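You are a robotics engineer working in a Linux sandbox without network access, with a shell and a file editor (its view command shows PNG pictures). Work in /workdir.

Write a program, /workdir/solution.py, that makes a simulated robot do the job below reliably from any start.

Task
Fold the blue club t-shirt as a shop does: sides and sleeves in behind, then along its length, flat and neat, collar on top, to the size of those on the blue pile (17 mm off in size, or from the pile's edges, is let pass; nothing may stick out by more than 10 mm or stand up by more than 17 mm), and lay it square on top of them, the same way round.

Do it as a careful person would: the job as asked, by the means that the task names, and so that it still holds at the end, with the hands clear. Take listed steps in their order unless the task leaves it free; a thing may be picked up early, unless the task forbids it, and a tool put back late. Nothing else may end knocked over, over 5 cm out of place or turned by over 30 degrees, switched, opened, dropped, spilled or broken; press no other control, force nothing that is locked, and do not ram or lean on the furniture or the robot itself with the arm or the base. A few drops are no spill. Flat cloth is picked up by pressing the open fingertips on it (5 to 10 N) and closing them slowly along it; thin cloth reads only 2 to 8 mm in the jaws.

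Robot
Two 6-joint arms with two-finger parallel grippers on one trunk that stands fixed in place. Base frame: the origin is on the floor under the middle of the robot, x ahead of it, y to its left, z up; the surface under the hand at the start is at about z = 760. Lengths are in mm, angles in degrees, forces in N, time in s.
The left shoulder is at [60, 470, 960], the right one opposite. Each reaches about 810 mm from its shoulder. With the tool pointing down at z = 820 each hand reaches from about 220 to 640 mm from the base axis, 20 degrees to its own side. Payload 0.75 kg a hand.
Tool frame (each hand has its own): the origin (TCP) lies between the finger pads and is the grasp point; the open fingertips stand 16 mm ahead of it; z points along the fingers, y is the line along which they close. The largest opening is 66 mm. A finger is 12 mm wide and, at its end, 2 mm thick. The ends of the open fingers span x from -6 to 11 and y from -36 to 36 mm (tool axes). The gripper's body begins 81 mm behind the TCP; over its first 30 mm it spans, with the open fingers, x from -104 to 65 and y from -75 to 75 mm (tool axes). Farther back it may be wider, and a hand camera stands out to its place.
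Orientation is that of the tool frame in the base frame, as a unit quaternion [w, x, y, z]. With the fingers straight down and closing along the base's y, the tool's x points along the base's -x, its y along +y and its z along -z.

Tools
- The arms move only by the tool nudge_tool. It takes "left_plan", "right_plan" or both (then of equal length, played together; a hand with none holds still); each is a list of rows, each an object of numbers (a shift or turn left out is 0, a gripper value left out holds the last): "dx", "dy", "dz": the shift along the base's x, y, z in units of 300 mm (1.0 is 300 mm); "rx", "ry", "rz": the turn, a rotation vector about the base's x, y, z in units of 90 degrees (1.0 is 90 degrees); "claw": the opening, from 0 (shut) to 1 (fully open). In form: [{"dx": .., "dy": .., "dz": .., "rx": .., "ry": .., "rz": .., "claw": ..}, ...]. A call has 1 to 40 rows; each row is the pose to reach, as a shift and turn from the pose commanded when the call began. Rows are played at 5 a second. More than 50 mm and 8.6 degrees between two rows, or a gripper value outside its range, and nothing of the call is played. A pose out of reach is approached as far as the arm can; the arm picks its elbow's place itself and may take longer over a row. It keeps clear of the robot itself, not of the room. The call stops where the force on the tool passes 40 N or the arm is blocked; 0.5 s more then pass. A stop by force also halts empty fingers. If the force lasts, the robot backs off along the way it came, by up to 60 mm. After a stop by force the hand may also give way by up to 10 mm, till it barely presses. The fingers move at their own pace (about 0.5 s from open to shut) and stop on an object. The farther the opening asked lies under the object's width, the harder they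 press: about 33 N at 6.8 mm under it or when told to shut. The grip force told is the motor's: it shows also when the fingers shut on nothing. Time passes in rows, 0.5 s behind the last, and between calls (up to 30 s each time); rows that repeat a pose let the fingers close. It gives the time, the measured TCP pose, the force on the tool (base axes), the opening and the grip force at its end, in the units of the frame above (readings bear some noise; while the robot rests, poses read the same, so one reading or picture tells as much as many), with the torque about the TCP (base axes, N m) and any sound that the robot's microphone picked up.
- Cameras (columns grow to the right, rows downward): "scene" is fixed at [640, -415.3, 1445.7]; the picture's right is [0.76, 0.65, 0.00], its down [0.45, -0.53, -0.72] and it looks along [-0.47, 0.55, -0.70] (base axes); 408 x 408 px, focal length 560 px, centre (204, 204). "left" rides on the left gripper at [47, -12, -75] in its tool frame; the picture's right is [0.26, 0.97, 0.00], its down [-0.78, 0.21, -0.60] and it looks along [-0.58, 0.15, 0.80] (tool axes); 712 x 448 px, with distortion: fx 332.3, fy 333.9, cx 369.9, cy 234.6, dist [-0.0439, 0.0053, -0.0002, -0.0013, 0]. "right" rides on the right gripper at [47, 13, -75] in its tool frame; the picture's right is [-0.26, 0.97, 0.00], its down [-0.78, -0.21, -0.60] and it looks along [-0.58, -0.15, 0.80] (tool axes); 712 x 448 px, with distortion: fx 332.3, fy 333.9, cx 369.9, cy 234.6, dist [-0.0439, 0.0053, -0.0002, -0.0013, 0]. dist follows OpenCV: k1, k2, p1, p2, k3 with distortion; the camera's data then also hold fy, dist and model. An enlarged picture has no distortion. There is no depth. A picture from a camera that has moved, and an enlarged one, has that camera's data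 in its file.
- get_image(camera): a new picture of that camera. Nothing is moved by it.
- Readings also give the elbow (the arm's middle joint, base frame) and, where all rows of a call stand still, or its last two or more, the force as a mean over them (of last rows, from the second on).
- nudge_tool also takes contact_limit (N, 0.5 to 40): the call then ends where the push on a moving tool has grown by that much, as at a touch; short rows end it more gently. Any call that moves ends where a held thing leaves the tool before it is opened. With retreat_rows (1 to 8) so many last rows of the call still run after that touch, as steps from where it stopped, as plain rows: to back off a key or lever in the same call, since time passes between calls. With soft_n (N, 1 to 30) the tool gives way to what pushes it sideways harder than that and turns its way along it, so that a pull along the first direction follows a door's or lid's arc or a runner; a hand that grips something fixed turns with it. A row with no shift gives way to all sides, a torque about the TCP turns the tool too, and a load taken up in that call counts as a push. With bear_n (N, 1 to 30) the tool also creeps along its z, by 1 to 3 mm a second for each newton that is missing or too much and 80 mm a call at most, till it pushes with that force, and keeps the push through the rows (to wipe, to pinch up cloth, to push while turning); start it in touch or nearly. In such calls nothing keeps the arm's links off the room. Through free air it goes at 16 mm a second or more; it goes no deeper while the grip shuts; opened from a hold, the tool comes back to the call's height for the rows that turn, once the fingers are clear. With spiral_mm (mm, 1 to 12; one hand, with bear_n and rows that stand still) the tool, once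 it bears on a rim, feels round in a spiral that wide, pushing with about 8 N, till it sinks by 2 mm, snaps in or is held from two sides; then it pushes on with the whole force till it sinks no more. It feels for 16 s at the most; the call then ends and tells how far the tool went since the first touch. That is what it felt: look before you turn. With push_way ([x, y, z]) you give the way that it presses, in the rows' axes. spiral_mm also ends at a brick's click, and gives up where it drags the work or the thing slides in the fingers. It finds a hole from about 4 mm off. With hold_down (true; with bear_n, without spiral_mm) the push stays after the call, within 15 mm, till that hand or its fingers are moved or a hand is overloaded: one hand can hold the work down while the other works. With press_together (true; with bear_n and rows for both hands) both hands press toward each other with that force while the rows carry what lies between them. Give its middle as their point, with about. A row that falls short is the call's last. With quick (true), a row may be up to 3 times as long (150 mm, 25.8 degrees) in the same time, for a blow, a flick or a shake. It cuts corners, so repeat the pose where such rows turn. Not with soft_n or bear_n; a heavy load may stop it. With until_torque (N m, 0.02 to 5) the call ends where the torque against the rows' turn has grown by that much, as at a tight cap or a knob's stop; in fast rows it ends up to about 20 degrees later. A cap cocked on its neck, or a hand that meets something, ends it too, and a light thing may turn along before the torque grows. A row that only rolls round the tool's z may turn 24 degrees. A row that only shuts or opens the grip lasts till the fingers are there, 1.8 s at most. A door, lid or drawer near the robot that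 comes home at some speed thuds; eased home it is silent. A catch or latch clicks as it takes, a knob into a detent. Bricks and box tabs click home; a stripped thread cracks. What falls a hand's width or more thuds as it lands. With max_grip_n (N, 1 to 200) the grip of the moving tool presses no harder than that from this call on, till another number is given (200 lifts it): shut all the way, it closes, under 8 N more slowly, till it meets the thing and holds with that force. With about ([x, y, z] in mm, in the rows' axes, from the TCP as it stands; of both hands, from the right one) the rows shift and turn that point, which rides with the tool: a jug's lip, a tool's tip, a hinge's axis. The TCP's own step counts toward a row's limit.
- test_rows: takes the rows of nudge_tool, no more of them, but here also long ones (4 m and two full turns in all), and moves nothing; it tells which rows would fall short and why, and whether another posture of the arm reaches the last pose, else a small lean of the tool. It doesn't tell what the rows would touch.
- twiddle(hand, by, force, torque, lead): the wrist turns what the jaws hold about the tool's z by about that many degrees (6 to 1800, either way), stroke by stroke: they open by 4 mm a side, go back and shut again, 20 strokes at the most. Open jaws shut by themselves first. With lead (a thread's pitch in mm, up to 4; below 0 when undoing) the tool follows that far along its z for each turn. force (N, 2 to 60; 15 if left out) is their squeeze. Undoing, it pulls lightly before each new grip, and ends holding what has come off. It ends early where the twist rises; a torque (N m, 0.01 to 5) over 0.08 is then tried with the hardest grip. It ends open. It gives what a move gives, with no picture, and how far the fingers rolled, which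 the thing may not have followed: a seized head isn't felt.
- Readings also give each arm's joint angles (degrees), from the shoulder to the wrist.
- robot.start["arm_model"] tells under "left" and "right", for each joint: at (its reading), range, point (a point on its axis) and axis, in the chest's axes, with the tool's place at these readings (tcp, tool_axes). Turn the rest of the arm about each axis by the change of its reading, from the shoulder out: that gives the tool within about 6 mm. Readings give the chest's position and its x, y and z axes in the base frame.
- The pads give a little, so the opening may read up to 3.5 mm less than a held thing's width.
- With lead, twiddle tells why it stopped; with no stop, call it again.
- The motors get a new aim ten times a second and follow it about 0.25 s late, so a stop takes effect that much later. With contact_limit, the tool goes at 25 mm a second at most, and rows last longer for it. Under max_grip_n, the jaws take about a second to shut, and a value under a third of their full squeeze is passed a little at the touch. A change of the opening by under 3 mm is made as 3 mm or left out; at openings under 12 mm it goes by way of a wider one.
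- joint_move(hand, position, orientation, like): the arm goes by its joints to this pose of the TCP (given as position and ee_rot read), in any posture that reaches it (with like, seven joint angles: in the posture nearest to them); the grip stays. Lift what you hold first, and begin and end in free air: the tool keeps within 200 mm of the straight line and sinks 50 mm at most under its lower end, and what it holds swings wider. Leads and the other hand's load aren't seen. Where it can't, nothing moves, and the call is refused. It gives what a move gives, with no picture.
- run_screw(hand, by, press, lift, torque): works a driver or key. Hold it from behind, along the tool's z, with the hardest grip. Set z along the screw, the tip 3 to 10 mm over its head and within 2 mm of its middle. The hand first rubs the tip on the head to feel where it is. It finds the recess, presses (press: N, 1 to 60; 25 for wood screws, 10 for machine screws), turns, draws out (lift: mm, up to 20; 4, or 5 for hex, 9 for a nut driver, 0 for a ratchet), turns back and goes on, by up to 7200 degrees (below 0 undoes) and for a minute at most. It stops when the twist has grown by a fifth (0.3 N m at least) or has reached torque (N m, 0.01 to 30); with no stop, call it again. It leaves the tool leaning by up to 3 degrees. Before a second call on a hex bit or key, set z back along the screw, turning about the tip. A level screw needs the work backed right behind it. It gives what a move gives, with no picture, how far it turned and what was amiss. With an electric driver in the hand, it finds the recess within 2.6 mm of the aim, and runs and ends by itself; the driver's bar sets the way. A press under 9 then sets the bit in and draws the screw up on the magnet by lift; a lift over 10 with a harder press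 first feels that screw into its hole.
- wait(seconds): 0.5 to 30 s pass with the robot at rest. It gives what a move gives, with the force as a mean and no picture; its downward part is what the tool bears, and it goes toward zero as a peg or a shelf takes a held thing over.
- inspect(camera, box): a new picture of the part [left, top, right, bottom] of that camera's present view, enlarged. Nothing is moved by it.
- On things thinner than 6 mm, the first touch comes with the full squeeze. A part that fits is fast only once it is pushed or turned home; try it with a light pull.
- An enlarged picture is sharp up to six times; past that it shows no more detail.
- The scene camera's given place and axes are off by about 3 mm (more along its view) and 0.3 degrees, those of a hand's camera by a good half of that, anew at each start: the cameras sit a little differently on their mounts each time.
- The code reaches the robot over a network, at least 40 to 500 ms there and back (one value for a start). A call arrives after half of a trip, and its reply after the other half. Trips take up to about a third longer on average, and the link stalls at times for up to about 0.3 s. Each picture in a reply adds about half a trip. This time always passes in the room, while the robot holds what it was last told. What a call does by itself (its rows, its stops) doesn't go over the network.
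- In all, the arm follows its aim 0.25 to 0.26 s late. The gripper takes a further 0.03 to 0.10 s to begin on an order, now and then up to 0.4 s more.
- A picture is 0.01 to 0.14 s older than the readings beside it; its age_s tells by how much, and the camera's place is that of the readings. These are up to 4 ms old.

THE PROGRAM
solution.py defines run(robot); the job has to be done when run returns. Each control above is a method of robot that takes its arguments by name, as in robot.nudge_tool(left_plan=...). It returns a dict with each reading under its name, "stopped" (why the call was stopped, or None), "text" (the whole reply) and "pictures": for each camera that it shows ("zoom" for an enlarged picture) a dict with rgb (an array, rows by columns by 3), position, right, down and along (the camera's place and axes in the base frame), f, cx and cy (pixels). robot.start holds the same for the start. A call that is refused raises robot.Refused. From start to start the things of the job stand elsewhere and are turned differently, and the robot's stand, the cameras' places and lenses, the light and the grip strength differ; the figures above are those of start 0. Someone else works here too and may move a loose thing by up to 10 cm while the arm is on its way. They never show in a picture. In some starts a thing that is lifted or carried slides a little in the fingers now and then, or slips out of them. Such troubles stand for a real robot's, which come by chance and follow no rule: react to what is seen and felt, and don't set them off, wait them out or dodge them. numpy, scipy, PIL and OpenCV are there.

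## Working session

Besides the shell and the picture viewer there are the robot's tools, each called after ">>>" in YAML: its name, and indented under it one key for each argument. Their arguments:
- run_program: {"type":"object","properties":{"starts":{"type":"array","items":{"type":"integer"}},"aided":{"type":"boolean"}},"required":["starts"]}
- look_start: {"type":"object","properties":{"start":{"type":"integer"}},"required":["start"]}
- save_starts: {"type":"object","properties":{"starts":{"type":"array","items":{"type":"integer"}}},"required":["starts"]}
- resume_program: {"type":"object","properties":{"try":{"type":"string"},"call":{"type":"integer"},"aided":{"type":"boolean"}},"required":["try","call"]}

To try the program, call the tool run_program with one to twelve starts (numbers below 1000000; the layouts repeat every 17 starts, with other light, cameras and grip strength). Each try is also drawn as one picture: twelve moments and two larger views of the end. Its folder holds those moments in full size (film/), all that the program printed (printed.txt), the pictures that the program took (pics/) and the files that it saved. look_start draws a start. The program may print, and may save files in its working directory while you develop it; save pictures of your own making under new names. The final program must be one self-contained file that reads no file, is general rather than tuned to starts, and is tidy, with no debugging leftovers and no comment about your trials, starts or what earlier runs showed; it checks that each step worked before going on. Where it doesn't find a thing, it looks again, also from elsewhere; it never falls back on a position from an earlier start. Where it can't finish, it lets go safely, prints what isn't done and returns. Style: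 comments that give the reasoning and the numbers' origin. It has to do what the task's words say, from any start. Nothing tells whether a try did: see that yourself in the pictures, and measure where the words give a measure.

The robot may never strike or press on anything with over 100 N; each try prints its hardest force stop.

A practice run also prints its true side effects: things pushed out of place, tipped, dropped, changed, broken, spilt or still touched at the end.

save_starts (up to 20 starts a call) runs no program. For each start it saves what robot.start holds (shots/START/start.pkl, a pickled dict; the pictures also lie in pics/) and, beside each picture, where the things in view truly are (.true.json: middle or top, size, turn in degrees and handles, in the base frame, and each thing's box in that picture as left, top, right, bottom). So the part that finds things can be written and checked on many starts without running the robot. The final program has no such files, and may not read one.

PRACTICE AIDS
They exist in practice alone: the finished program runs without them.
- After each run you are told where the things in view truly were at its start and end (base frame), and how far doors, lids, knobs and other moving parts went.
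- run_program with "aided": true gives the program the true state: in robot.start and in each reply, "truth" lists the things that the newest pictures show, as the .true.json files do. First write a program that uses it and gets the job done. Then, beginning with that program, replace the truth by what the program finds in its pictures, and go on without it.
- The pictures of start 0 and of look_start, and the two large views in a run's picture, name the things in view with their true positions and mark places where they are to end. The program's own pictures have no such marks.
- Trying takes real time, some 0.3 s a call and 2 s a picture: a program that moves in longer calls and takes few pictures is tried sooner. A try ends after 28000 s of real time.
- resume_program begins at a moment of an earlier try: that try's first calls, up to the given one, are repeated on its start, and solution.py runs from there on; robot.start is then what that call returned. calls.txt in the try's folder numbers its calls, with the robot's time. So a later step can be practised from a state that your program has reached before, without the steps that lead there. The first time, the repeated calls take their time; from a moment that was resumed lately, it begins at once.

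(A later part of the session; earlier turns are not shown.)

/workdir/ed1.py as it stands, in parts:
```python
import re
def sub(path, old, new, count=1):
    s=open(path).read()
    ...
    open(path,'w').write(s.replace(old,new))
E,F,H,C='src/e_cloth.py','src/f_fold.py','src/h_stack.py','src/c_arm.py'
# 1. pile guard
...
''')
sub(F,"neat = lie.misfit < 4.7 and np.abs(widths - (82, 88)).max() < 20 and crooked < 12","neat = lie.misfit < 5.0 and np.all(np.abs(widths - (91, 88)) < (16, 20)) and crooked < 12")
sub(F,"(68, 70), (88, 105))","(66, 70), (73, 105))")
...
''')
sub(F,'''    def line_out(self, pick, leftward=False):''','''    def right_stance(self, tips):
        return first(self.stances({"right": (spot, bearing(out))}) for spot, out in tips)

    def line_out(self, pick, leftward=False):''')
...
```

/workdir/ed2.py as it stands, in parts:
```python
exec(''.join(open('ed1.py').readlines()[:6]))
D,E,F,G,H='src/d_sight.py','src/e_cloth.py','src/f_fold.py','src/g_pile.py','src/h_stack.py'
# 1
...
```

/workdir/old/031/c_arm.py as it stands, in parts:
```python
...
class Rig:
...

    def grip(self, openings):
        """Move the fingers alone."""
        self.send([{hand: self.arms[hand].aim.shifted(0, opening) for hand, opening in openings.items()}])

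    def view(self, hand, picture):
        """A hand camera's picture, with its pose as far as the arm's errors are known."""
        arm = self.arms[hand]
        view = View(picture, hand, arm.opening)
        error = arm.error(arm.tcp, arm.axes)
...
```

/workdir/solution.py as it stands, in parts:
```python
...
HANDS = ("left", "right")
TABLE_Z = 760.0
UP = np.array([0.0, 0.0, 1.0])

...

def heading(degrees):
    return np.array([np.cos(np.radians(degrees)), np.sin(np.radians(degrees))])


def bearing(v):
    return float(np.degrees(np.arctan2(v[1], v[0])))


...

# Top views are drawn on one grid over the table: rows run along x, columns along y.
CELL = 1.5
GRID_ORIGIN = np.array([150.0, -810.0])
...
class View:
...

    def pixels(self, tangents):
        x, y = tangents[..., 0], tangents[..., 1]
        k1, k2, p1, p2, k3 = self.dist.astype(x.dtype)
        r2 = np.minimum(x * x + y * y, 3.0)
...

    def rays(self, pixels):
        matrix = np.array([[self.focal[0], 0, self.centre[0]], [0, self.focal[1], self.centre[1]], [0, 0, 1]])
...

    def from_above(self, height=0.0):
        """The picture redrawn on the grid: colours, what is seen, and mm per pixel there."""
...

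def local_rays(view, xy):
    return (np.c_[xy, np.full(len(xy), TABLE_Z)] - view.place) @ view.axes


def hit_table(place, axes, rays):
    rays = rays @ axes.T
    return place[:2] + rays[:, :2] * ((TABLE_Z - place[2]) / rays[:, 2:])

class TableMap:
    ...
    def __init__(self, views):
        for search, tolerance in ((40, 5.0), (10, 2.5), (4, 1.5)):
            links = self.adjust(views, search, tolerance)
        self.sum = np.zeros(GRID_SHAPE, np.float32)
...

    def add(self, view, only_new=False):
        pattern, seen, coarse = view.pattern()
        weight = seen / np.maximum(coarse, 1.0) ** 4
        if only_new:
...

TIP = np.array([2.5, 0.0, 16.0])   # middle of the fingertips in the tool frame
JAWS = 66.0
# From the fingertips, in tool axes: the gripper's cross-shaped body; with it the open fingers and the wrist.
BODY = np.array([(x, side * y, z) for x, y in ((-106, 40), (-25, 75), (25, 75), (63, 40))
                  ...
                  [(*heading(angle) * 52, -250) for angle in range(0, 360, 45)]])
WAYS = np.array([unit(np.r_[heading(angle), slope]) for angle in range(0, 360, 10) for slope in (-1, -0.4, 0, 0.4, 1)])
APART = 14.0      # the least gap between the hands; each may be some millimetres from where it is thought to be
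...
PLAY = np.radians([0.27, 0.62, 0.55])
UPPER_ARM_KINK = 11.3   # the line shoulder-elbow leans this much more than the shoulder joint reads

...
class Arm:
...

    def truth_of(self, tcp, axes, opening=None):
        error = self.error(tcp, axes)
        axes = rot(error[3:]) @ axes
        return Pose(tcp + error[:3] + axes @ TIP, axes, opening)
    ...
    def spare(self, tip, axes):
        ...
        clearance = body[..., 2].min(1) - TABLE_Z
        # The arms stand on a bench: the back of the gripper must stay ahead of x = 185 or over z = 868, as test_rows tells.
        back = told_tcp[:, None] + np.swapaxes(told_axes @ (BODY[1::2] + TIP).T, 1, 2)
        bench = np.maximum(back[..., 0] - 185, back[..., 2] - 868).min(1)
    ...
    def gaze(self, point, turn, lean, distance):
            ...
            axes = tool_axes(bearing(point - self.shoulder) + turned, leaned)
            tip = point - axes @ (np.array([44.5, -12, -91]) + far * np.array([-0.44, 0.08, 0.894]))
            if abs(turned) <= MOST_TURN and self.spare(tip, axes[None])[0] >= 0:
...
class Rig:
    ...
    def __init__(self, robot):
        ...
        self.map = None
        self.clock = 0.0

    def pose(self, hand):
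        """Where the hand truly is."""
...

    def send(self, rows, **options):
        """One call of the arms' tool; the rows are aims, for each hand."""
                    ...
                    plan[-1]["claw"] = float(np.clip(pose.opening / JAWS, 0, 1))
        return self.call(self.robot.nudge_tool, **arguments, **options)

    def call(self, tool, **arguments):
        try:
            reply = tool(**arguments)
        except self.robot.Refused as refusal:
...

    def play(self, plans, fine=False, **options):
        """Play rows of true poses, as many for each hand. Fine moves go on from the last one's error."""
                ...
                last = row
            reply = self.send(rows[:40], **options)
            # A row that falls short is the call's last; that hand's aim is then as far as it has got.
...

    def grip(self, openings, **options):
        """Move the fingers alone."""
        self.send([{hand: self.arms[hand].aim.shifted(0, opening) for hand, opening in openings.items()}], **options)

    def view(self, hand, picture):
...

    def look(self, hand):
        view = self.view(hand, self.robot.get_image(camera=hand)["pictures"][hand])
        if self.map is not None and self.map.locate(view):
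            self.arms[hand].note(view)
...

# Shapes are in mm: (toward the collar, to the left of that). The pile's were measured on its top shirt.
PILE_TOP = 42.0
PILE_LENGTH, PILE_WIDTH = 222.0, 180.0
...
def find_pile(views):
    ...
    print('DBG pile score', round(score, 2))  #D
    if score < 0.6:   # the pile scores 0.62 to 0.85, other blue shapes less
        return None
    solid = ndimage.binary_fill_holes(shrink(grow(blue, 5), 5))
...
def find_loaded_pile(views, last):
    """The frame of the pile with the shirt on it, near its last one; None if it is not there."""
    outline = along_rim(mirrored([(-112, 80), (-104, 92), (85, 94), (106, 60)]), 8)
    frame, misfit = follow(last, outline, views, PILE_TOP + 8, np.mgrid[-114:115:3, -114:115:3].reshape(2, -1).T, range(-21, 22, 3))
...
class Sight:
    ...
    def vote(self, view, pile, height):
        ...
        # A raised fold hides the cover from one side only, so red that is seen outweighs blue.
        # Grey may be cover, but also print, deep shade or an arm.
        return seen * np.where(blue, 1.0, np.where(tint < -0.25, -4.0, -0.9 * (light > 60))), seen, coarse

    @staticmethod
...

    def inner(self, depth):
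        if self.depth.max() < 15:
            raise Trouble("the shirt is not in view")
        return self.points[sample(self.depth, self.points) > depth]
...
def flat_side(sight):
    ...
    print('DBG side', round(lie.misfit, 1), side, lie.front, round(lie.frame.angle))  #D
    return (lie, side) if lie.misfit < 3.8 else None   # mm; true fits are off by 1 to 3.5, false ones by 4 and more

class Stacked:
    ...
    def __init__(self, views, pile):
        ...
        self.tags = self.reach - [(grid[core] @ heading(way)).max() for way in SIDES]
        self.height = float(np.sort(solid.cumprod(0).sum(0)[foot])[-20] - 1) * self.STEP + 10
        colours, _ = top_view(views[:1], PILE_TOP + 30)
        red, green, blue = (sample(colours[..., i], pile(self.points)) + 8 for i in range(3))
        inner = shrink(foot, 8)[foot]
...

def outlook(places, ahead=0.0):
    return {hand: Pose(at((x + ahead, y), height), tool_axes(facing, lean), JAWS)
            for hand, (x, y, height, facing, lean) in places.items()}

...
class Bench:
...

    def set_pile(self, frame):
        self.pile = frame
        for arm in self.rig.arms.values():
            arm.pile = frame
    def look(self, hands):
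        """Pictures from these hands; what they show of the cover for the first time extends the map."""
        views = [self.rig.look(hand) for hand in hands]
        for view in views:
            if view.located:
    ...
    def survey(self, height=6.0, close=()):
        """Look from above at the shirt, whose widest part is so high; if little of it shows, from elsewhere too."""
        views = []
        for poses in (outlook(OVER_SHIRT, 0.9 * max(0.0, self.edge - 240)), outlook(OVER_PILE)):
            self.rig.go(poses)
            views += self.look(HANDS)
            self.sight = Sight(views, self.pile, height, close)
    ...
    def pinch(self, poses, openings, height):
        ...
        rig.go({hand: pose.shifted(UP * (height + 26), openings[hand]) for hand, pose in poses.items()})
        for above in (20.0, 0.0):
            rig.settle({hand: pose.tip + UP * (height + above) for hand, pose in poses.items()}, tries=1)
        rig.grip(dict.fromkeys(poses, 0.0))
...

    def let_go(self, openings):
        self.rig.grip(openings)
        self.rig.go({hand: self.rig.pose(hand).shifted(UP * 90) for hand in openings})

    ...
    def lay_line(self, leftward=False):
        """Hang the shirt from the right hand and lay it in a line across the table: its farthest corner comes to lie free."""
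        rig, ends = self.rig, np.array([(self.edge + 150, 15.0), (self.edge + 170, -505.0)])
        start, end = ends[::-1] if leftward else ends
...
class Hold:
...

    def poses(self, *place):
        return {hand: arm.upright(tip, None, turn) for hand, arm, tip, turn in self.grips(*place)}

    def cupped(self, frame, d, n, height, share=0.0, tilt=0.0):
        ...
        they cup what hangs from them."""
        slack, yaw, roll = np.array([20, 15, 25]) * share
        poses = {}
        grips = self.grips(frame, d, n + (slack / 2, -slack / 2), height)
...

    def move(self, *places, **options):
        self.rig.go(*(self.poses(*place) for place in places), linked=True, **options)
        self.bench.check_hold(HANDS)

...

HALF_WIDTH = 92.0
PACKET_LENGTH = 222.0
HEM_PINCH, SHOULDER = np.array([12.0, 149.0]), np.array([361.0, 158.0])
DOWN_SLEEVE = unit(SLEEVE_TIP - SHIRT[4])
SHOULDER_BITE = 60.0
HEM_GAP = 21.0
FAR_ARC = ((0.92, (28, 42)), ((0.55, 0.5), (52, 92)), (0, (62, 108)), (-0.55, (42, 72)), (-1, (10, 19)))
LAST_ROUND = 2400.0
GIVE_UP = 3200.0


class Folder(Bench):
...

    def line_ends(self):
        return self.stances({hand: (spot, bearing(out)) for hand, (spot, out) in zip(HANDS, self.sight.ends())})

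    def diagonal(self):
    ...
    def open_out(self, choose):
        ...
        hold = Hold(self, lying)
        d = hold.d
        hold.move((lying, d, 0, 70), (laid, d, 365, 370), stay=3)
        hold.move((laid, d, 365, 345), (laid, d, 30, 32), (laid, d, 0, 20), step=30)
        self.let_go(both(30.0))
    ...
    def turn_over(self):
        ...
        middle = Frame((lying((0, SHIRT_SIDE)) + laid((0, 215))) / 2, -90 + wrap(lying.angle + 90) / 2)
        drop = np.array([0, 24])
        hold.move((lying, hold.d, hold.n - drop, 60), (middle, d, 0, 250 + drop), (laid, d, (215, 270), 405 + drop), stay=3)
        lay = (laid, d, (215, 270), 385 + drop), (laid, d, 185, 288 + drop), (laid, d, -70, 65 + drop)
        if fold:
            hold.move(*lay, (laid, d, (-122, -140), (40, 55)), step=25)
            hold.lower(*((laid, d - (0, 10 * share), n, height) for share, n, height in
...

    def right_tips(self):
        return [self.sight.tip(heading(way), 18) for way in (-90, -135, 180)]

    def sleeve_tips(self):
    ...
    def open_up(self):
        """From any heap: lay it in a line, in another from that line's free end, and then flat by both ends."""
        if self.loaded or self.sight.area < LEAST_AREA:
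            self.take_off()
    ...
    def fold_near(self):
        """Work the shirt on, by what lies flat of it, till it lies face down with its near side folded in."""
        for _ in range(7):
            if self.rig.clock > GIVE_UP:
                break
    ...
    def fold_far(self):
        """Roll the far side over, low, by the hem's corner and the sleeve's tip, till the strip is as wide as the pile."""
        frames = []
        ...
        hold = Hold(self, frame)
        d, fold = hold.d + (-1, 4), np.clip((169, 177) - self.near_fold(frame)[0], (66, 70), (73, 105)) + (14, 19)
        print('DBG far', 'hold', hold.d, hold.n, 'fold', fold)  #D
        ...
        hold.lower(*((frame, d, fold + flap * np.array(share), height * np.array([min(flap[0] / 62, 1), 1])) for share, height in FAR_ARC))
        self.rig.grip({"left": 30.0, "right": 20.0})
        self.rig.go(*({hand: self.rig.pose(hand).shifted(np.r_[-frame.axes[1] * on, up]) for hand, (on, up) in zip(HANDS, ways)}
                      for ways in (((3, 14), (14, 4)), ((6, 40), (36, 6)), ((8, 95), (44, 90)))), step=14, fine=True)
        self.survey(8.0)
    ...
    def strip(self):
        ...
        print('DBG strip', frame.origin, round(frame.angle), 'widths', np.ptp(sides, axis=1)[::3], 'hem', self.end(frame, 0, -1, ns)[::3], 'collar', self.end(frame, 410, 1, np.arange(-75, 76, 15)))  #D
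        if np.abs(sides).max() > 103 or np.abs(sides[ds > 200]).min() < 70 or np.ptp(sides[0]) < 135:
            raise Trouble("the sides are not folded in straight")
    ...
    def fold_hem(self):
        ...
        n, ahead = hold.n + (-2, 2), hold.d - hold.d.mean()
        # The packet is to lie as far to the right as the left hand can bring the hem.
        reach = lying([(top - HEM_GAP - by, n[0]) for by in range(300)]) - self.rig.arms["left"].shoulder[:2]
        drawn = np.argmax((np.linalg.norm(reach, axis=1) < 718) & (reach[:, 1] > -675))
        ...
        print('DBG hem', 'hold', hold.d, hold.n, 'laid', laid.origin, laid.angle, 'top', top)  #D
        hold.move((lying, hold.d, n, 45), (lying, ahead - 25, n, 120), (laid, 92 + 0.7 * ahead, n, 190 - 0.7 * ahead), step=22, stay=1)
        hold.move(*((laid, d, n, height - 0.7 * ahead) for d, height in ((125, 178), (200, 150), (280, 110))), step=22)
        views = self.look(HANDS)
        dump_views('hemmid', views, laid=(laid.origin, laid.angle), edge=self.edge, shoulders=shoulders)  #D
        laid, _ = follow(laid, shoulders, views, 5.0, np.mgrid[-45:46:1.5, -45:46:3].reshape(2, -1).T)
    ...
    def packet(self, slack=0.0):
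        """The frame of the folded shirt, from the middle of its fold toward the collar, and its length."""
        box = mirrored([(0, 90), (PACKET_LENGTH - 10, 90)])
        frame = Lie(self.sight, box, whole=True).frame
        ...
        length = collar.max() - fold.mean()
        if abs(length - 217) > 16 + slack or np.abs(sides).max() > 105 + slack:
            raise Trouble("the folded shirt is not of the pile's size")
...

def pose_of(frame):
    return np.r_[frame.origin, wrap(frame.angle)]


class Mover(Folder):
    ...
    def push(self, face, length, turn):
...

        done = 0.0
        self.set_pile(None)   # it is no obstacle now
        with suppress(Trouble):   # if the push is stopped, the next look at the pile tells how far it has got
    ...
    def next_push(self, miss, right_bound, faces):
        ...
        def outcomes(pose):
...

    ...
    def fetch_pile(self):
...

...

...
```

View /workdir/v/m.png

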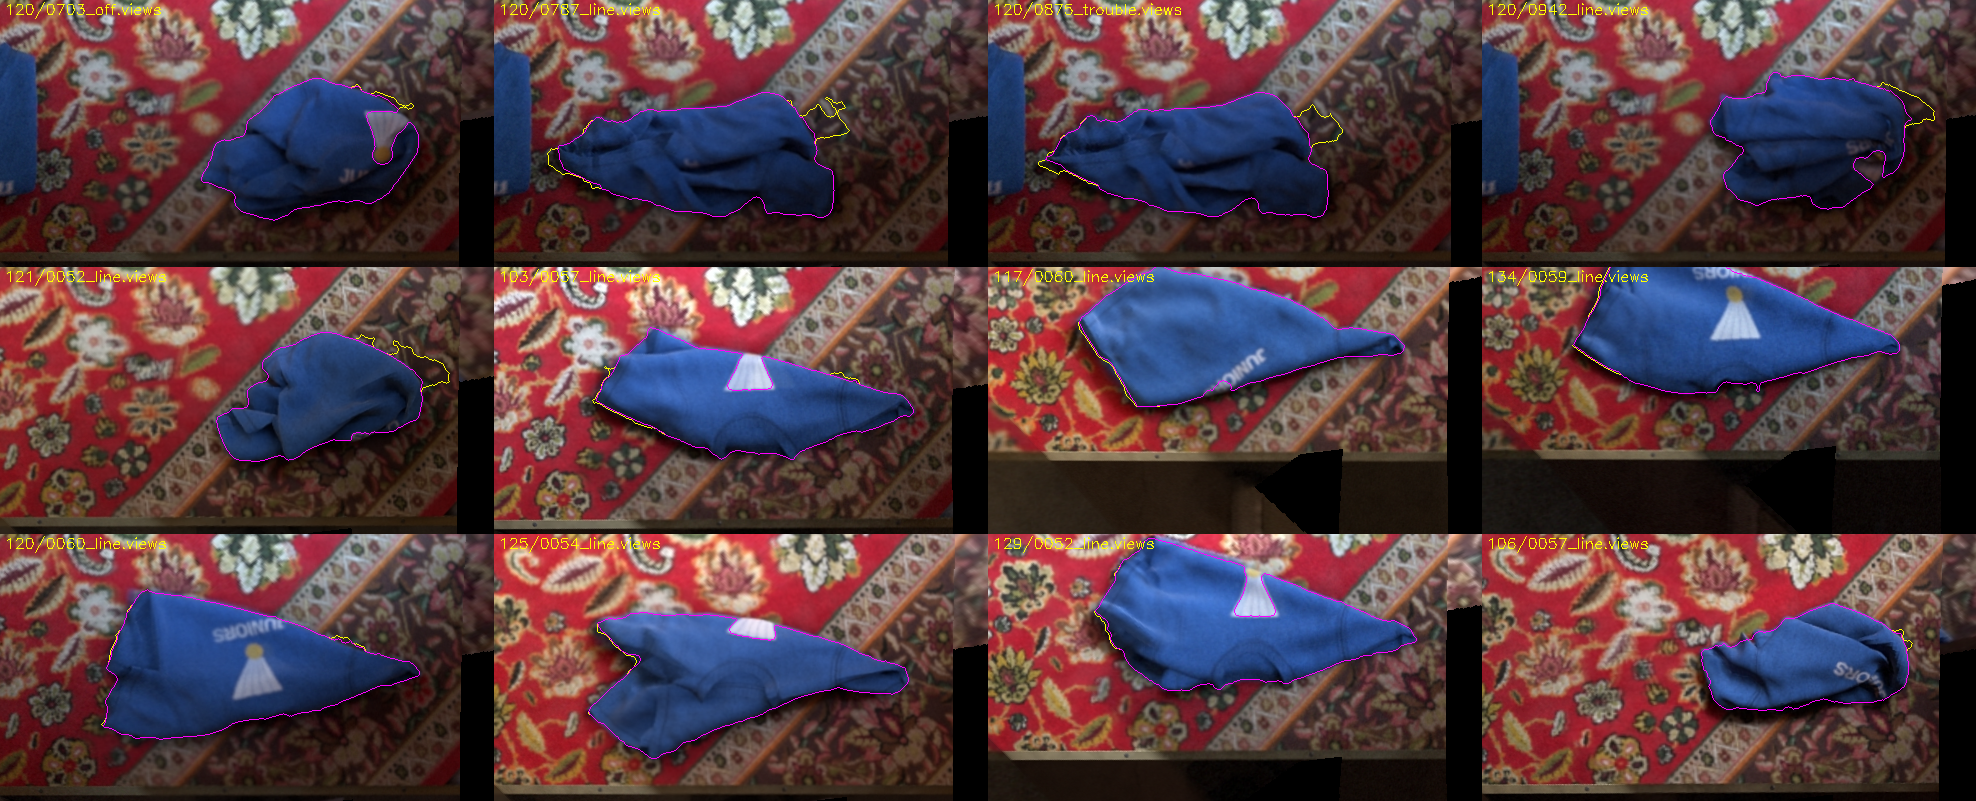

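```bash
cd /workdir; cat > ed3.py <<'E'
exec(''.join(open('ed1.py').readlines()[:6]))
A,B,C,D,E,F,G,H=['src/%s.py'%n for n in 'a_head b_view c_arm d_sight e_cloth f_fold g_pile h_stack'.split()]
# ---- behaviour
sub(D,'''        # Grey may be cover, but also print, deep shade or an arm.
        return seen * np.where(blue, 1.0, np.where(tint < -0.25, -4.0, -0.9 * (light > 60))), seen, coarse
''','''        # Grey and brown may be cover, but also print or an arm; black tells nothing.
        dull = (light > 60) | (tint < -0.05)
        return seen * np.where(blue, 1.0, np.where(tint < -0.25, -4.0, -0.9 * dull)), seen, coarse
''')
sub(C,'''    def grip(self, openings, **options):
        """Move the fingers alone."""
        self.send([{hand: self.arms[hand].aim.shifted(0, opening) for hand, opening in openings.items()}], **options)
''','''    def grip(self, openings):
        """Move the fingers alone. A stop by force halts them; the hand then gives way, and they can go on."""
        for _ in range(2):
            if not self.send([{hand: self.arms[hand].aim.shifted(0, opening) for hand, opening in openings.items()}])["stopped"]:
                break
            for hand in openings:
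                self.arms[hand].aim = self.arms[hand].likely_aim(True)
''')
sub(C,"def send(self, rows, **options):","def send(self, rows):")
sub(C,"**arguments, **options)","**arguments)")
sub(C,"def play(self, plans, fine=False, **options):","def play(self, plans, fine=False):")
sub(C,"self.send(rows[:40], **options)","self.send(rows[:40])")
sub(C,'''        self.clock = 0.0

''','''        self.clock, self.began = 0.0, time.monotonic()

    def time_left(self):
        """The seconds of the robot's clock that are left, at the pace that real time has kept with it so far."""
        real = max(time.monotonic() - self.began, 1.0)
        return min(ROBOT_TIME, REAL_TIME * max(self.clock, 1.0) / real) - self.clock

''')
sub(C,'''UPPER_ARM_KINK = 11.3''','''# The time that the job may take: on the robot's clock, enough to fold the shirt some eight times;
# in real time, less than the 28000 s after which the program is cut off.
ROBOT_TIME, REAL_TIME = 5500.0, 6600.0
UPPER_ARM_KINK = 11.3''')
sub(E,'''        views = [self.rig.look(hand) for hand in hands]
''','''        if self.rig.time_left() < 0:
            raise Trouble("the time has run out")
        views = [self.rig.look(hand) for hand in hands]
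''')
sub(F,'''LAST_ROUND = 2400.0
GIVE_UP = 3200.0
''','''# The robot's time for the steps that follow once the shirt lies flat, and for a whole folding from the pile on (s).
LAST_STEPS, WHOLE_ROUND = 330.0, 750.0
''')
sub(F,"if self.rig.clock > GIVE_UP:","if self.rig.time_left() < LAST_STEPS:")
sub(F,"np.ptp(sides[0]) < 135","np.ptp(sides[0]) < 120")
sub(H,"np.interp(self.rig.clock, (0.4 * LAST_ROUND, LAST_ROUND), (4.0, 0.0))","np.interp(self.rig.time_left() / WHOLE_ROUND, (1.3, 2.7), (0.0, 4.0))")
sub(H,'''                if steps[step] == self.stack and self.loaded:
                    step += 1
''','''                if self.rig.time_left() < 0:
                    raise
                if steps[step] == self.stack and self.loaded:   # the shirt has been let go; the check will tell
                    step += 1
''')
sub(H,"elif self.rig.clock > (LAST_ROUND if self.loaded else GIVE_UP):","elif self.rig.time_left() < (WHOLE_ROUND if self.loaded else LAST_STEPS):")
sub(H,'''        # The frame of the landing: from the fingertips' last place, away from the collar.
        laid = Frame(self.pile((hold.d.mean() + 11 - length / 2, 0)), self.pile.angle + 180)
''','''        # The frame of the landing: from the fingertips' last place, away from the collar. The fold rolls
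        # 11 mm on when it is let go, and the far flap bulges some millimetres to the right.
        laid = Frame(self.pile((hold.d.mean() + 11 - length / 2, 3)), self.pile.angle + 180)
''')
# ---- comments
sub(A,"import re\n",'''"""Fold the blue t-shirt as a shop does, and lay it square on the blue pile.

1. Map the patterned table cover, so that each later picture tells where its camera, and so the hand, truly is.
2. Hang the shirt by its tips and lay it out till one side lies flat; turn it onto its face by that side.
3. Fold in the near side and the far side, each with its sleeve; then lay the hem on the shoulders.
4. Slide the pile to where both hands reach it, and turn the packet over onto it, so that the collar is on top.
5. Measure the shirt on the pile against the task's limits; if it fails them, fold it anew.
6. Slide the pile back to where it stood.

Each step begins by checking in pictures that the one before has worked. Lengths are in mm and angles in degrees.
Shapes and paths are given in the frame of the shirt or the pile, as (d, n): d toward the collar, n to the left
of that. Heights are over the table.
"""
import re
import time
''')
sub(A,"TABLE_Z = 760.0\n","TABLE_Z = 760.0   # from the robot's description\n")
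sub(A,'''def heading(degrees):
''','''def heading(degrees):
    """The unit vector at this angle from x."""
''')
sub(A,'''def bearing(v):
''','''def bearing(v):
    """The angle of a vector from x."""
''')
sub(B,"# Top views are drawn on one grid over the table: rows run along x, columns along y.\n",
"# Top views are drawn on one grid over the table: rows run along x, columns along y. A cell is about\n# what a hand camera's pixel covers from 500 mm; the grid spans all that the arms reach.\n")
sub(B,'''    def pixels(self, tangents):
''','''    def pixels(self, tangents):
        """OpenCV's model of the lens."""
''')
s=open(B).read(); i=s.index("    def rays(self, pixels):"); j=s.index("    def from_above("); open(B,'w').write(s[:i]+s[j:])
sub(B,'''def local_rays(view, xy):
''','''def local_rays(view, xy):
    """Table points as rays in a camera's axes."""
''')
sub(B,'''def hit_table(place, axes, rays):
''','''def hit_table(place, axes, rays):
    """Where a camera's rays meet the table."""
''')
sub(B,"        for search, tolerance in ((40, 5.0), (10, 2.5), (4, 1.5)):\n","        # From coarse to fine: 6 degrees of error at 500 mm are 35 cells.\n        for search, tolerance in ((40, 5.0), (10, 2.5), (4, 1.5)):\n")
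sub(B,'''    def add(self, view, only_new=False):
''','''    def add(self, view, only_new=False):
        """Draw a located view into the map; with `only_new`, what is mapped already hardly changes."""
''')
sub(C,"# middle of the fingertips in the tool frame\nJAWS = 66.0\n","# middle of the fingertips in the tool frame, from the robot's description\nJAWS = 66.0   # the largest opening\n")
sub(C,"WAYS = np.array(","# The normals of the planes that are tried between the two hands.\nWAYS = np.array(")
sub(C,"        # The arms stand on a bench: the back of the gripper must stay ahead of x = 185 or over z = 868, as test_rows tells.\n",
"        # The robot keeps clear of its own stand: the gripper's back must stay ahead of x = 185 or over z = 868.\n")
sub(C,'''    def truth_of(self, tcp, axes, opening=None):
''','''    def truth_of(self, tcp, axes, opening=None):
        """The true pose of the fingertips at this reading."""
''')
sub(C,"            tip = point - axes @ (np.array([44.5, -12, -91])","            # The camera's place from the fingertips, and a ray that passes between the fingers, in tool axes.\n            tip = point - axes @ (np.array([44.5, -12, -91])")
sub(C,'''    def call(self, tool, **arguments):
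''','''    def call(self, tool, **arguments):
        """Use one of the robot's tools, and take in its readings."""
''')
sub(C,'''    def look(self, hand):
''','''    def look(self, hand):
        """A new picture, located on the map; it also tells the arm's present error."""
''')
sub(D,"# Shapes are in mm: (toward the collar, to the left of that). The pile's were measured on its top shirt.\n",
"# The pile's height, size, outline and print, as measured in pictures of its top shirt.\n")
sub(D,"    if score < 0.6:   # the pile scores 0.62 to 0.85, other blue shapes less\n","    if score < 0.6:   # a perfect match is 1; shade and the lower shirt cost up to a third of that\n")
sub(D,"   # mm; true fits are off by 1 to 3.5, false ones by 4 and more","   # the mean error of a flat edge is under 2.5 cells")
sub(D,"    outline = along_rim(mirrored([(-112, 80)","    # The shirt hides the print and rounds the outline. The search spans the 10 cm that someone may move it.\n    outline = along_rim(mirrored([(-112, 80)")
sub(D,'''    def inner(self, depth):
''','''    def inner(self, depth):
        """The points that lie so deep inside the outline."""
''')
sub(D,"        self.height = float(np.sort(","        # The height over the pile that 20 columns (80 mm2) reach, so that a stray one doesn't count.\n        self.height = float(np.sort(")
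sub(D,"        colours, _ = top_view(views[:1], PILE_TOP + 30)\n","        # The print is a shuttlecock with a yellow cork and white feathers.\n        colours, _ = top_view(views[:1], PILE_TOP + 30)\n")
sub(E,'''def outlook(places, ahead=0.0):
''','''def outlook(places, ahead=0.0):
    """The poses for such places, moved ahead by so much."""
''')
sub(E,'''    def set_pile(self, frame):
''','''    def set_pile(self, frame):
        """Note where the pile stands; the arms keep clear of it."""
''')
sub(E,'''        """Look from above at the shirt, whose widest part is so high; if little of it shows, from elsewhere too."""
''','''        """Look from above at the shirt, whose widest part is so high; if little of it shows, from elsewhere too.

        `close` are pictures from close by. The hands go out as far as the table's edge does.
        """
''')
sub(E,"        for above in (20.0, 0.0):\n","        for above in (20.0, 0.0):   # first over the spot, so that the tips don't drag the cloth when they come down\n")
sub(E,'''    def let_go(self, openings):
''','''    def let_go(self, openings):
        """Open only so far that the fingers don't sweep the cloth, and rise clear of it."""
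''')
sub(E,"        rig, ends = self.rig, np.array([(self.edge + 150, 15.0)","        # The shirt is about 520 mm from tip to tip: that is the line's length, and the height at which it hangs free.\n        rig, ends = self.rig, np.array([(self.edge + 150, 15.0)")
sub(E,'''    def poses(self, *place):
''','''    def poses(self, *place):
        """Poses with the fingers straight down."""
''')
sub(E,"        slack, yaw, roll = np.array([20, 15, 25]) * share\n","        # A hanging packet keeps its layers together when it is curved: the hands close in, and turn and roll inward.\n        slack, yaw, roll = np.array([20, 15, 25]) * share\n")
sub(E,'''    def move(self, *places, **options):
''','''    def move(self, *places, **options):
        """Carry the shirt through these places, and check that both hands still hold it."""
''')
sub(F,'''HALF_WIDTH = 92.0
PACKET_LENGTH = 222.0
HEM_PINCH, SHOULDER = np.array([12.0, 149.0]), np.array([361.0, 158.0])
''','''HALF_WIDTH = 92.0   # where the side folds belong: the pile's half width, with its rounded edge
# Where a side is held: a fingertip's width inside the hem's corner, and where the sleeve meets the shoulder.
HEM_PINCH, SHOULDER = np.array([12.0, 149.0]), np.array([361.0, 158.0])
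''')
sub(F,"PACKET_LENGTH - 10","PILE_LENGTH - 10")
sub(F,'''SHOULDER_BITE = 60.0
HEM_GAP = 21.0
''','''SHOULDER_BITE = 60.0   # a wide bite gathers the sleeve, so that it stays short and within the fold
HEM_GAP = 21.0         # the hem's pinches land so far short of the shoulders' mean end, which keeps the hem hidden
# The far flap's way over its fold, about a half circle: the share of the flap's width beyond the fold, and
# the heights of the hem's corner and of the sleeve's tip.
''')
sub(F,'''    def right_stance(self, tips):
''','''    def right_stance(self, tips):
        """The right hand's pose at the first of these tips (a spot, and the way it points) that it reaches."""
''')
sub(F,'''    def line_ends(self):
''','''    def line_ends(self):
        """The poses that take both ends of the shirt."""
''')
sub(F,"        d = hold.d\n        hold.move((lying, d, 0, 70)","        d = hold.d\n        # Up to 350 mm hang below the hands. Coming down at 45 degrees lays that out without dragging it.\n        hold.move((lying, d, 0, 70)")
sub(F,"        drop = np.array([0, 24])\n","        drop = np.array([0, 24])   # the gathered shoulder holds the side by this much farther out than the hem does\n        # The shirt is 314 mm wide, 405 with the far sleeve. Once that has touched down, the hands come down\n        # about as fast as they come near, so that the cloth rolls out without sliding.\n")
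sub(F,"        if fold:\n            hold.move(*lay","        if fold:   # on beyond the fold's line, and then back over it in a low arc\n            hold.move(*lay")
sub(F,"        neat = lie.misfit < 5.0","        # The far fold can make up for a near one that is 16 to 20 mm off, but not for a curled corner.\n        neat = lie.misfit < 5.0")
sub(F,'''    def right_tips(self):
''','''    def right_tips(self):
        """The shirt's tips to the right and toward the robot."""
''')
sub(F,'''        """From any heap: lay it in a line, in another from that line's free end, and then flat by both ends."""
''','''        """Lay the shirt in a line from one of its corners, and then flat by that line's two ends.

        A sleeve's tip is the best corner. A heap shows none: hanging it once by any tip brings one out.
        """
''')
sub(F,"        for _ in range(7):\n","        for _ in range(7):   # two to five of these moves are needed, depending on which corners come out\n")
sub(F,"Roll the far side over, low, by","Roll the far side over by")
sub(F,"        d, fold = hold.d + (-1, 4), np.clip(","        # The strip is made 10 to 20 mm narrower than the pile, as it spreads when it is doubled. At the hem the\n        # flap must be wide enough to stay down. The round of the fold takes up 14 to 19 mm.\n        d, fold = hold.d + (-1, 4), np.clip(")
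sub(F,'''        self.rig.grip({"left": 30.0, "right": 20.0})
''','''        self.rig.grip({"left": 30.0, "right": 20.0})
        # The right hand slides off along the sleeve before it rises, or it would lift the sleeve again.
''')
sub(F,"        if np.abs(sides).max() > 103 or","        # The shoulders' half gives the packet its outline; the hem's half ends up hidden, and may be narrower.\n        if np.abs(sides).max() > 103 or")
sub(F,"        # The packet is to lie as far to the right as the left hand can bring the hem.\n","        # The packet is to lie as far to the right as the left hand can bring the hem: 718 mm from its shoulder.\n")
sub(F,"        hold.move((lying, hold.d, n, 45), (lying, ahead - 25","        # Half the strip, about 200 mm, is lifted; the rest is drawn along, and the hem then goes over it in an arc.\n        hold.move((lying, hold.d, n, 45), (lying, ahead - 25")
sub(F,"        views = self.look(HANDS)\n","        # The strip has slid: a look on the way tells where the shoulders are now.\n        views = self.look(HANDS)\n")
sub(F,"        if abs(length - 217) > 16 + slack","        # The packet grows by about 10 mm when it is turned over; the task allows 17 mm either way.\n        if abs(length - 217) > 16 + slack")
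sub(G,'''def pose_of(frame):
''','''def pose_of(frame):
    """A frame as x, y and angle."""
''')
sub(G,"        done = 0.0\n","        # The tips come down 35 mm behind the pile; every 80 mm of the push a look corrects their height.\n        done = 0.0\n")
sub(G,"            return ends, 0.02 * legs","            # Costs are in mm of miss: any push is worth 9, and long or bent ones end less exactly.\n            return ends, 0.02 * legs")
sub(G,"        def miss(poses, slack=0.0):\n","        def miss(poses, slack=0.0):\n            # The right hand reaches 740 mm with the packet; both hands end their way at x = 255 or beyond.\n")
sub(G,"        for pushes in range(7):\n","        for pushes in range(7):   # the pile may end 50 mm and 30 degrees off; about half of that is aimed at\n")
sub(H,"        high = PILE_TOP + free + 20 - ahead\n","        high = PILE_TOP + free + 20 - ahead   # the collar then hangs 20 mm over the pile\n        # The packet is raised about its collar's end, carried over, and turned on the way.\n")
sub(H,"        way = (-235, 205, 1)","        # The collar touches down at the pile's far end, and the fold then comes over it in about a quarter circle:\n        # d, the height over the pile, and how much the hands still cup the packet.\n        way = (-235, 205, 1)")
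sub(H,"        self.rig.grip(both(22.0))\n","        self.rig.grip(both(22.0))\n        # One finger of each hand is under the fold: they are drawn out level before they rise.\n")
sub(H,"        low = at((self.edge + 130,","        # The right camera looks from as low as it can, to see how high the shirt stands.\n        low = at((self.edge + 130,")
E
python3 ed3.py && ./mk.sh final && python3 - <<'E'
import re,ast,builtins
s=open('/workdir/solution.py').read(); t=ast.parse(s)
defs={n.name for n in ast.walk(t) if isinstance(n,(ast.FunctionDef,ast.ClassDef))}|{n.id for n in ast.walk(t) if isinstance(n,ast.Name) and isinstance(n.ctx,ast.Store)}|{n.attr for n in ast.walk(t) if isinstance(n,ast.Attribute) and isinstance(n.ctx,ast.Store)}
used={n.id for n in ast.walk(t) if isinstance(n,ast.Name) and isinstance(n.ctx,ast.Load)}|{n.attr for n in ast.walk(t) if isinstance(n,ast.Attribute) and isinstance(n.ctx,ast.Load)}
print('unused',sorted(defs-used))
args={a.arg for n in ast.walk(t) if isinstance(n,ast.arguments) for a in n.args+n.kwonlyargs+[x for x in (n.vararg,n.kwarg) if x]}|{a.asname or a.name for n in ast.walk(t) if isinstance(n,(ast.Import,ast.ImportFrom)) for a in n.names}|{n.name for n in ast.walk(t) if isinstance(n,ast.ExceptHandler)}
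print('undefined',sorted({n.id for n in ast.walk(t) if isinstance(n,ast.Name)}-defs-args-set(dir(builtins))))
print(len(s.split('\n')),'lines; longest',max(map(len,s.split('\n'))),[l for l in s.split('\n') if re.search('DBG|dbg|dump|snapshot|start [0-9]|trial',l)])
E
grep -n "\.views\|\.rays(\|on_plane\|\.joints" solution.py
```

```text
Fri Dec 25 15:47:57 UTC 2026
unused ['_', '__call__', '__init__', 'joints', 'run']
undefined []
1972 lines; longest 140 []
423:        self.joints = reply[self.name + "_joint angles"]
916:        self.views, self.height = views, height
```

```bash
cd /workdir; python3 - <<'E'
exec(''.join(open('ed1.py').readlines()[:6]))
sub('src/c_arm.py','''_joint angles"]\n''','''_joint angles"]  #D\n''')
sub('src/d_sight.py',"        self.views, self.height = views, height\n","        self.height = height\n        self.views = views  #D\n")
E
cat > t79.py <<'E'
exec(open('fake.py').read())
import builtins
from multiprocessing import Pool
new=Sight.vote
def old(self, view, pile, height):
    colours, seen, coarse = view.from_above(height)
    seen &= ~self.behind(pile, view, height)
    tint, light = blueness(cv2.GaussianBlur(colours, (0, 0), 0.8)), colours.max(2)
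    blue = tint > BLUE * np.clip(light / 70, 0.35, 1)
    return seen * np.where(blue, 1.0, np.where(tint < -0.25, -4.0, -0.9 * (light > 60))), seen, coarse
def go(j):
    global print
    print=lambda *a,**k:None
    f,what=j; Sight.vote=new; b=fake(f)
    if what=='cmp':
        r=[]
        for v in (old,new):
            Sight.vote=v; b.sight=Sight(b.sight.views,b.pile,8.0)
            try: F,l=b.packet(10); r.append(np.r_[F.origin,F.angle,l,np.ptp(b.sides(F,(60,120)),axis=1)])
            except Trouble as e: r.append(np.zeros(6))
        return f[14:],r[1]-r[0],r[1][3]
    b.home=b.home if what!='stack' else pose_of(b.pile)
    try: getattr(b,what)(); r='ok'
    except Trouble as e: r=str(e)
    return f[14:],what,r,round(b.rig.clock),round(b.rig.time_left())
g=lambda p:sorted(glob.glob('runs/060_start'+p))
J=[(g('125/*ready.pkl')[0],'stack'),(g('125/*strip.pkl')[0],'fold_hem'),(g('125/*turn.pkl')[0],'fold_far'),(g('125/*open.pkl')[1],'turn_over'),(g('125/*open.pkl')[0],'open_up')]+[(f,'cmp') for f in g('*/*packet.pkl')[::2]]
for r in Pool(2).map(go,J,1): builtins.print(*r)
E
time python3 t79.py; ./mk.sh final; python3 - <<'E'
import pickle,glob,importlib.util,io,contextlib
# the clean file: a robot that refuses every move must end in a message, not a crash
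spec=importlib.util.spec_from_file_location('s','/workdir/solution.py'); S=importlib.util.module_from_spec(spec); spec.loader.exec_module(S)
class R:
    class Refused(Exception): pass
    start=pickle.load(open(sorted(glob.glob('/workdir/shots/*/start.pkl'))[0],'rb'))
    def nudge_tool(s,**k): raise R.Refused('no')
    joint_move=nudge_tool
S.run(R())
j=S.Stacker(R()); calls=[]
def step(name,fail):
    def f():
        calls.append(name); j.rig.clock+=100
        if name=='stack': j.loaded=True
        if name=='open_up': j.loaded=False
        if fail: raise S.Botched('x')
    f.__name__=name; return f
for n in 'open_up fold_near fold_far fold_hem stack square_up'.split(): setattr(j,n,step(n,n=='square_up'))
j.recover=lambda:None
with contextlib.redirect_stdout(io.StringIO()), contextlib.suppress(S.Botched): j.work()
print(len(calls),j.rig.clock)
E
rm -rf __pycache__
```

```text
125/0336_ready.pkl stack ok 58 5442
125/0265_strip.pkl fold_hem ok 22 5478
125/0238_turn.pkl fold_far ok 19 5481
125/0192_open.pkl turn_over ok 30 5470
125/0114_open.pkl open_up ok 44 5456
119/0239_packet.pkl [ 0.3 -2.  -0.  -1.7  0.   0. ] 212.6153846153846
120/0406_packet.pkl [ 0.5 -2.5 -0.3 -2.3  0.   0. ] 206.34615384615384
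123/0539_packet.pkl [ 0.1 -4.6  0.1 -4.9  0.   0. ] 215.46153846153845
125/0863_packet.pkl [ 0.2 -0.6 -0.2 -0.7  0.  -0.5] 206.19230769230768
129/0314_packet.pkl [ 0.8 -0.7 -0.4 -1.   0.5  0. ] 207.4230769230769
130/0314_packet.pkl [ 0.1 -4.7 -0.1 -4.7 -1.5 -0.5] 215.0
133/0482_packet.pkl [ 0.7  0.1 -0.2  0.5 -1.5 -0.5] 208.73076923076923
135/0627_packet.pkl [ 0.  0. -0.  0.  0.  0.] 210.5769230769231
Not done: the shirt does not lie folded on the pile as asked (a move was refused: no).
48 4800.0
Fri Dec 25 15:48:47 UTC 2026
real	0m23.351s
user	0m38.234s
sys	0m5.001s
```

```bash
cd /workdir; python3 - <<'E'
exec(''.join(open('ed1.py').readlines()[:6]))
F,H,C='src/f_fold.py','src/h_stack.py','src/c_arm.py'
sub(F,"grows by about 10 mm when it is turned over;","grows by about 15 mm when it is turned over, to the pile's 226;")
sub(F,"abs(length - 217)","abs(length - 211)")
sub(H,"bite = 11 + 3 * len(packets)   # 14 mm in","bite = 10 + 3 * len(packets)   # 13 mm in")
sub(H,"hold.d.mean() + 11 - length / 2","hold.d.mean() + 12 - length / 2"); sub(H,"# 11 mm on when","# 12 mm on when")
sub(C,"5500.0, 6600.0","5500.0, 6750.0")
E
./mk.sh final; rm -rf old/061; cp -r src old/061; cp solution.py old/061/solution.py; python3 -c "exec(open('solution.py').read()); print(REAL_TIME)"
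```

```text
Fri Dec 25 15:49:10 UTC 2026
6750.0
```

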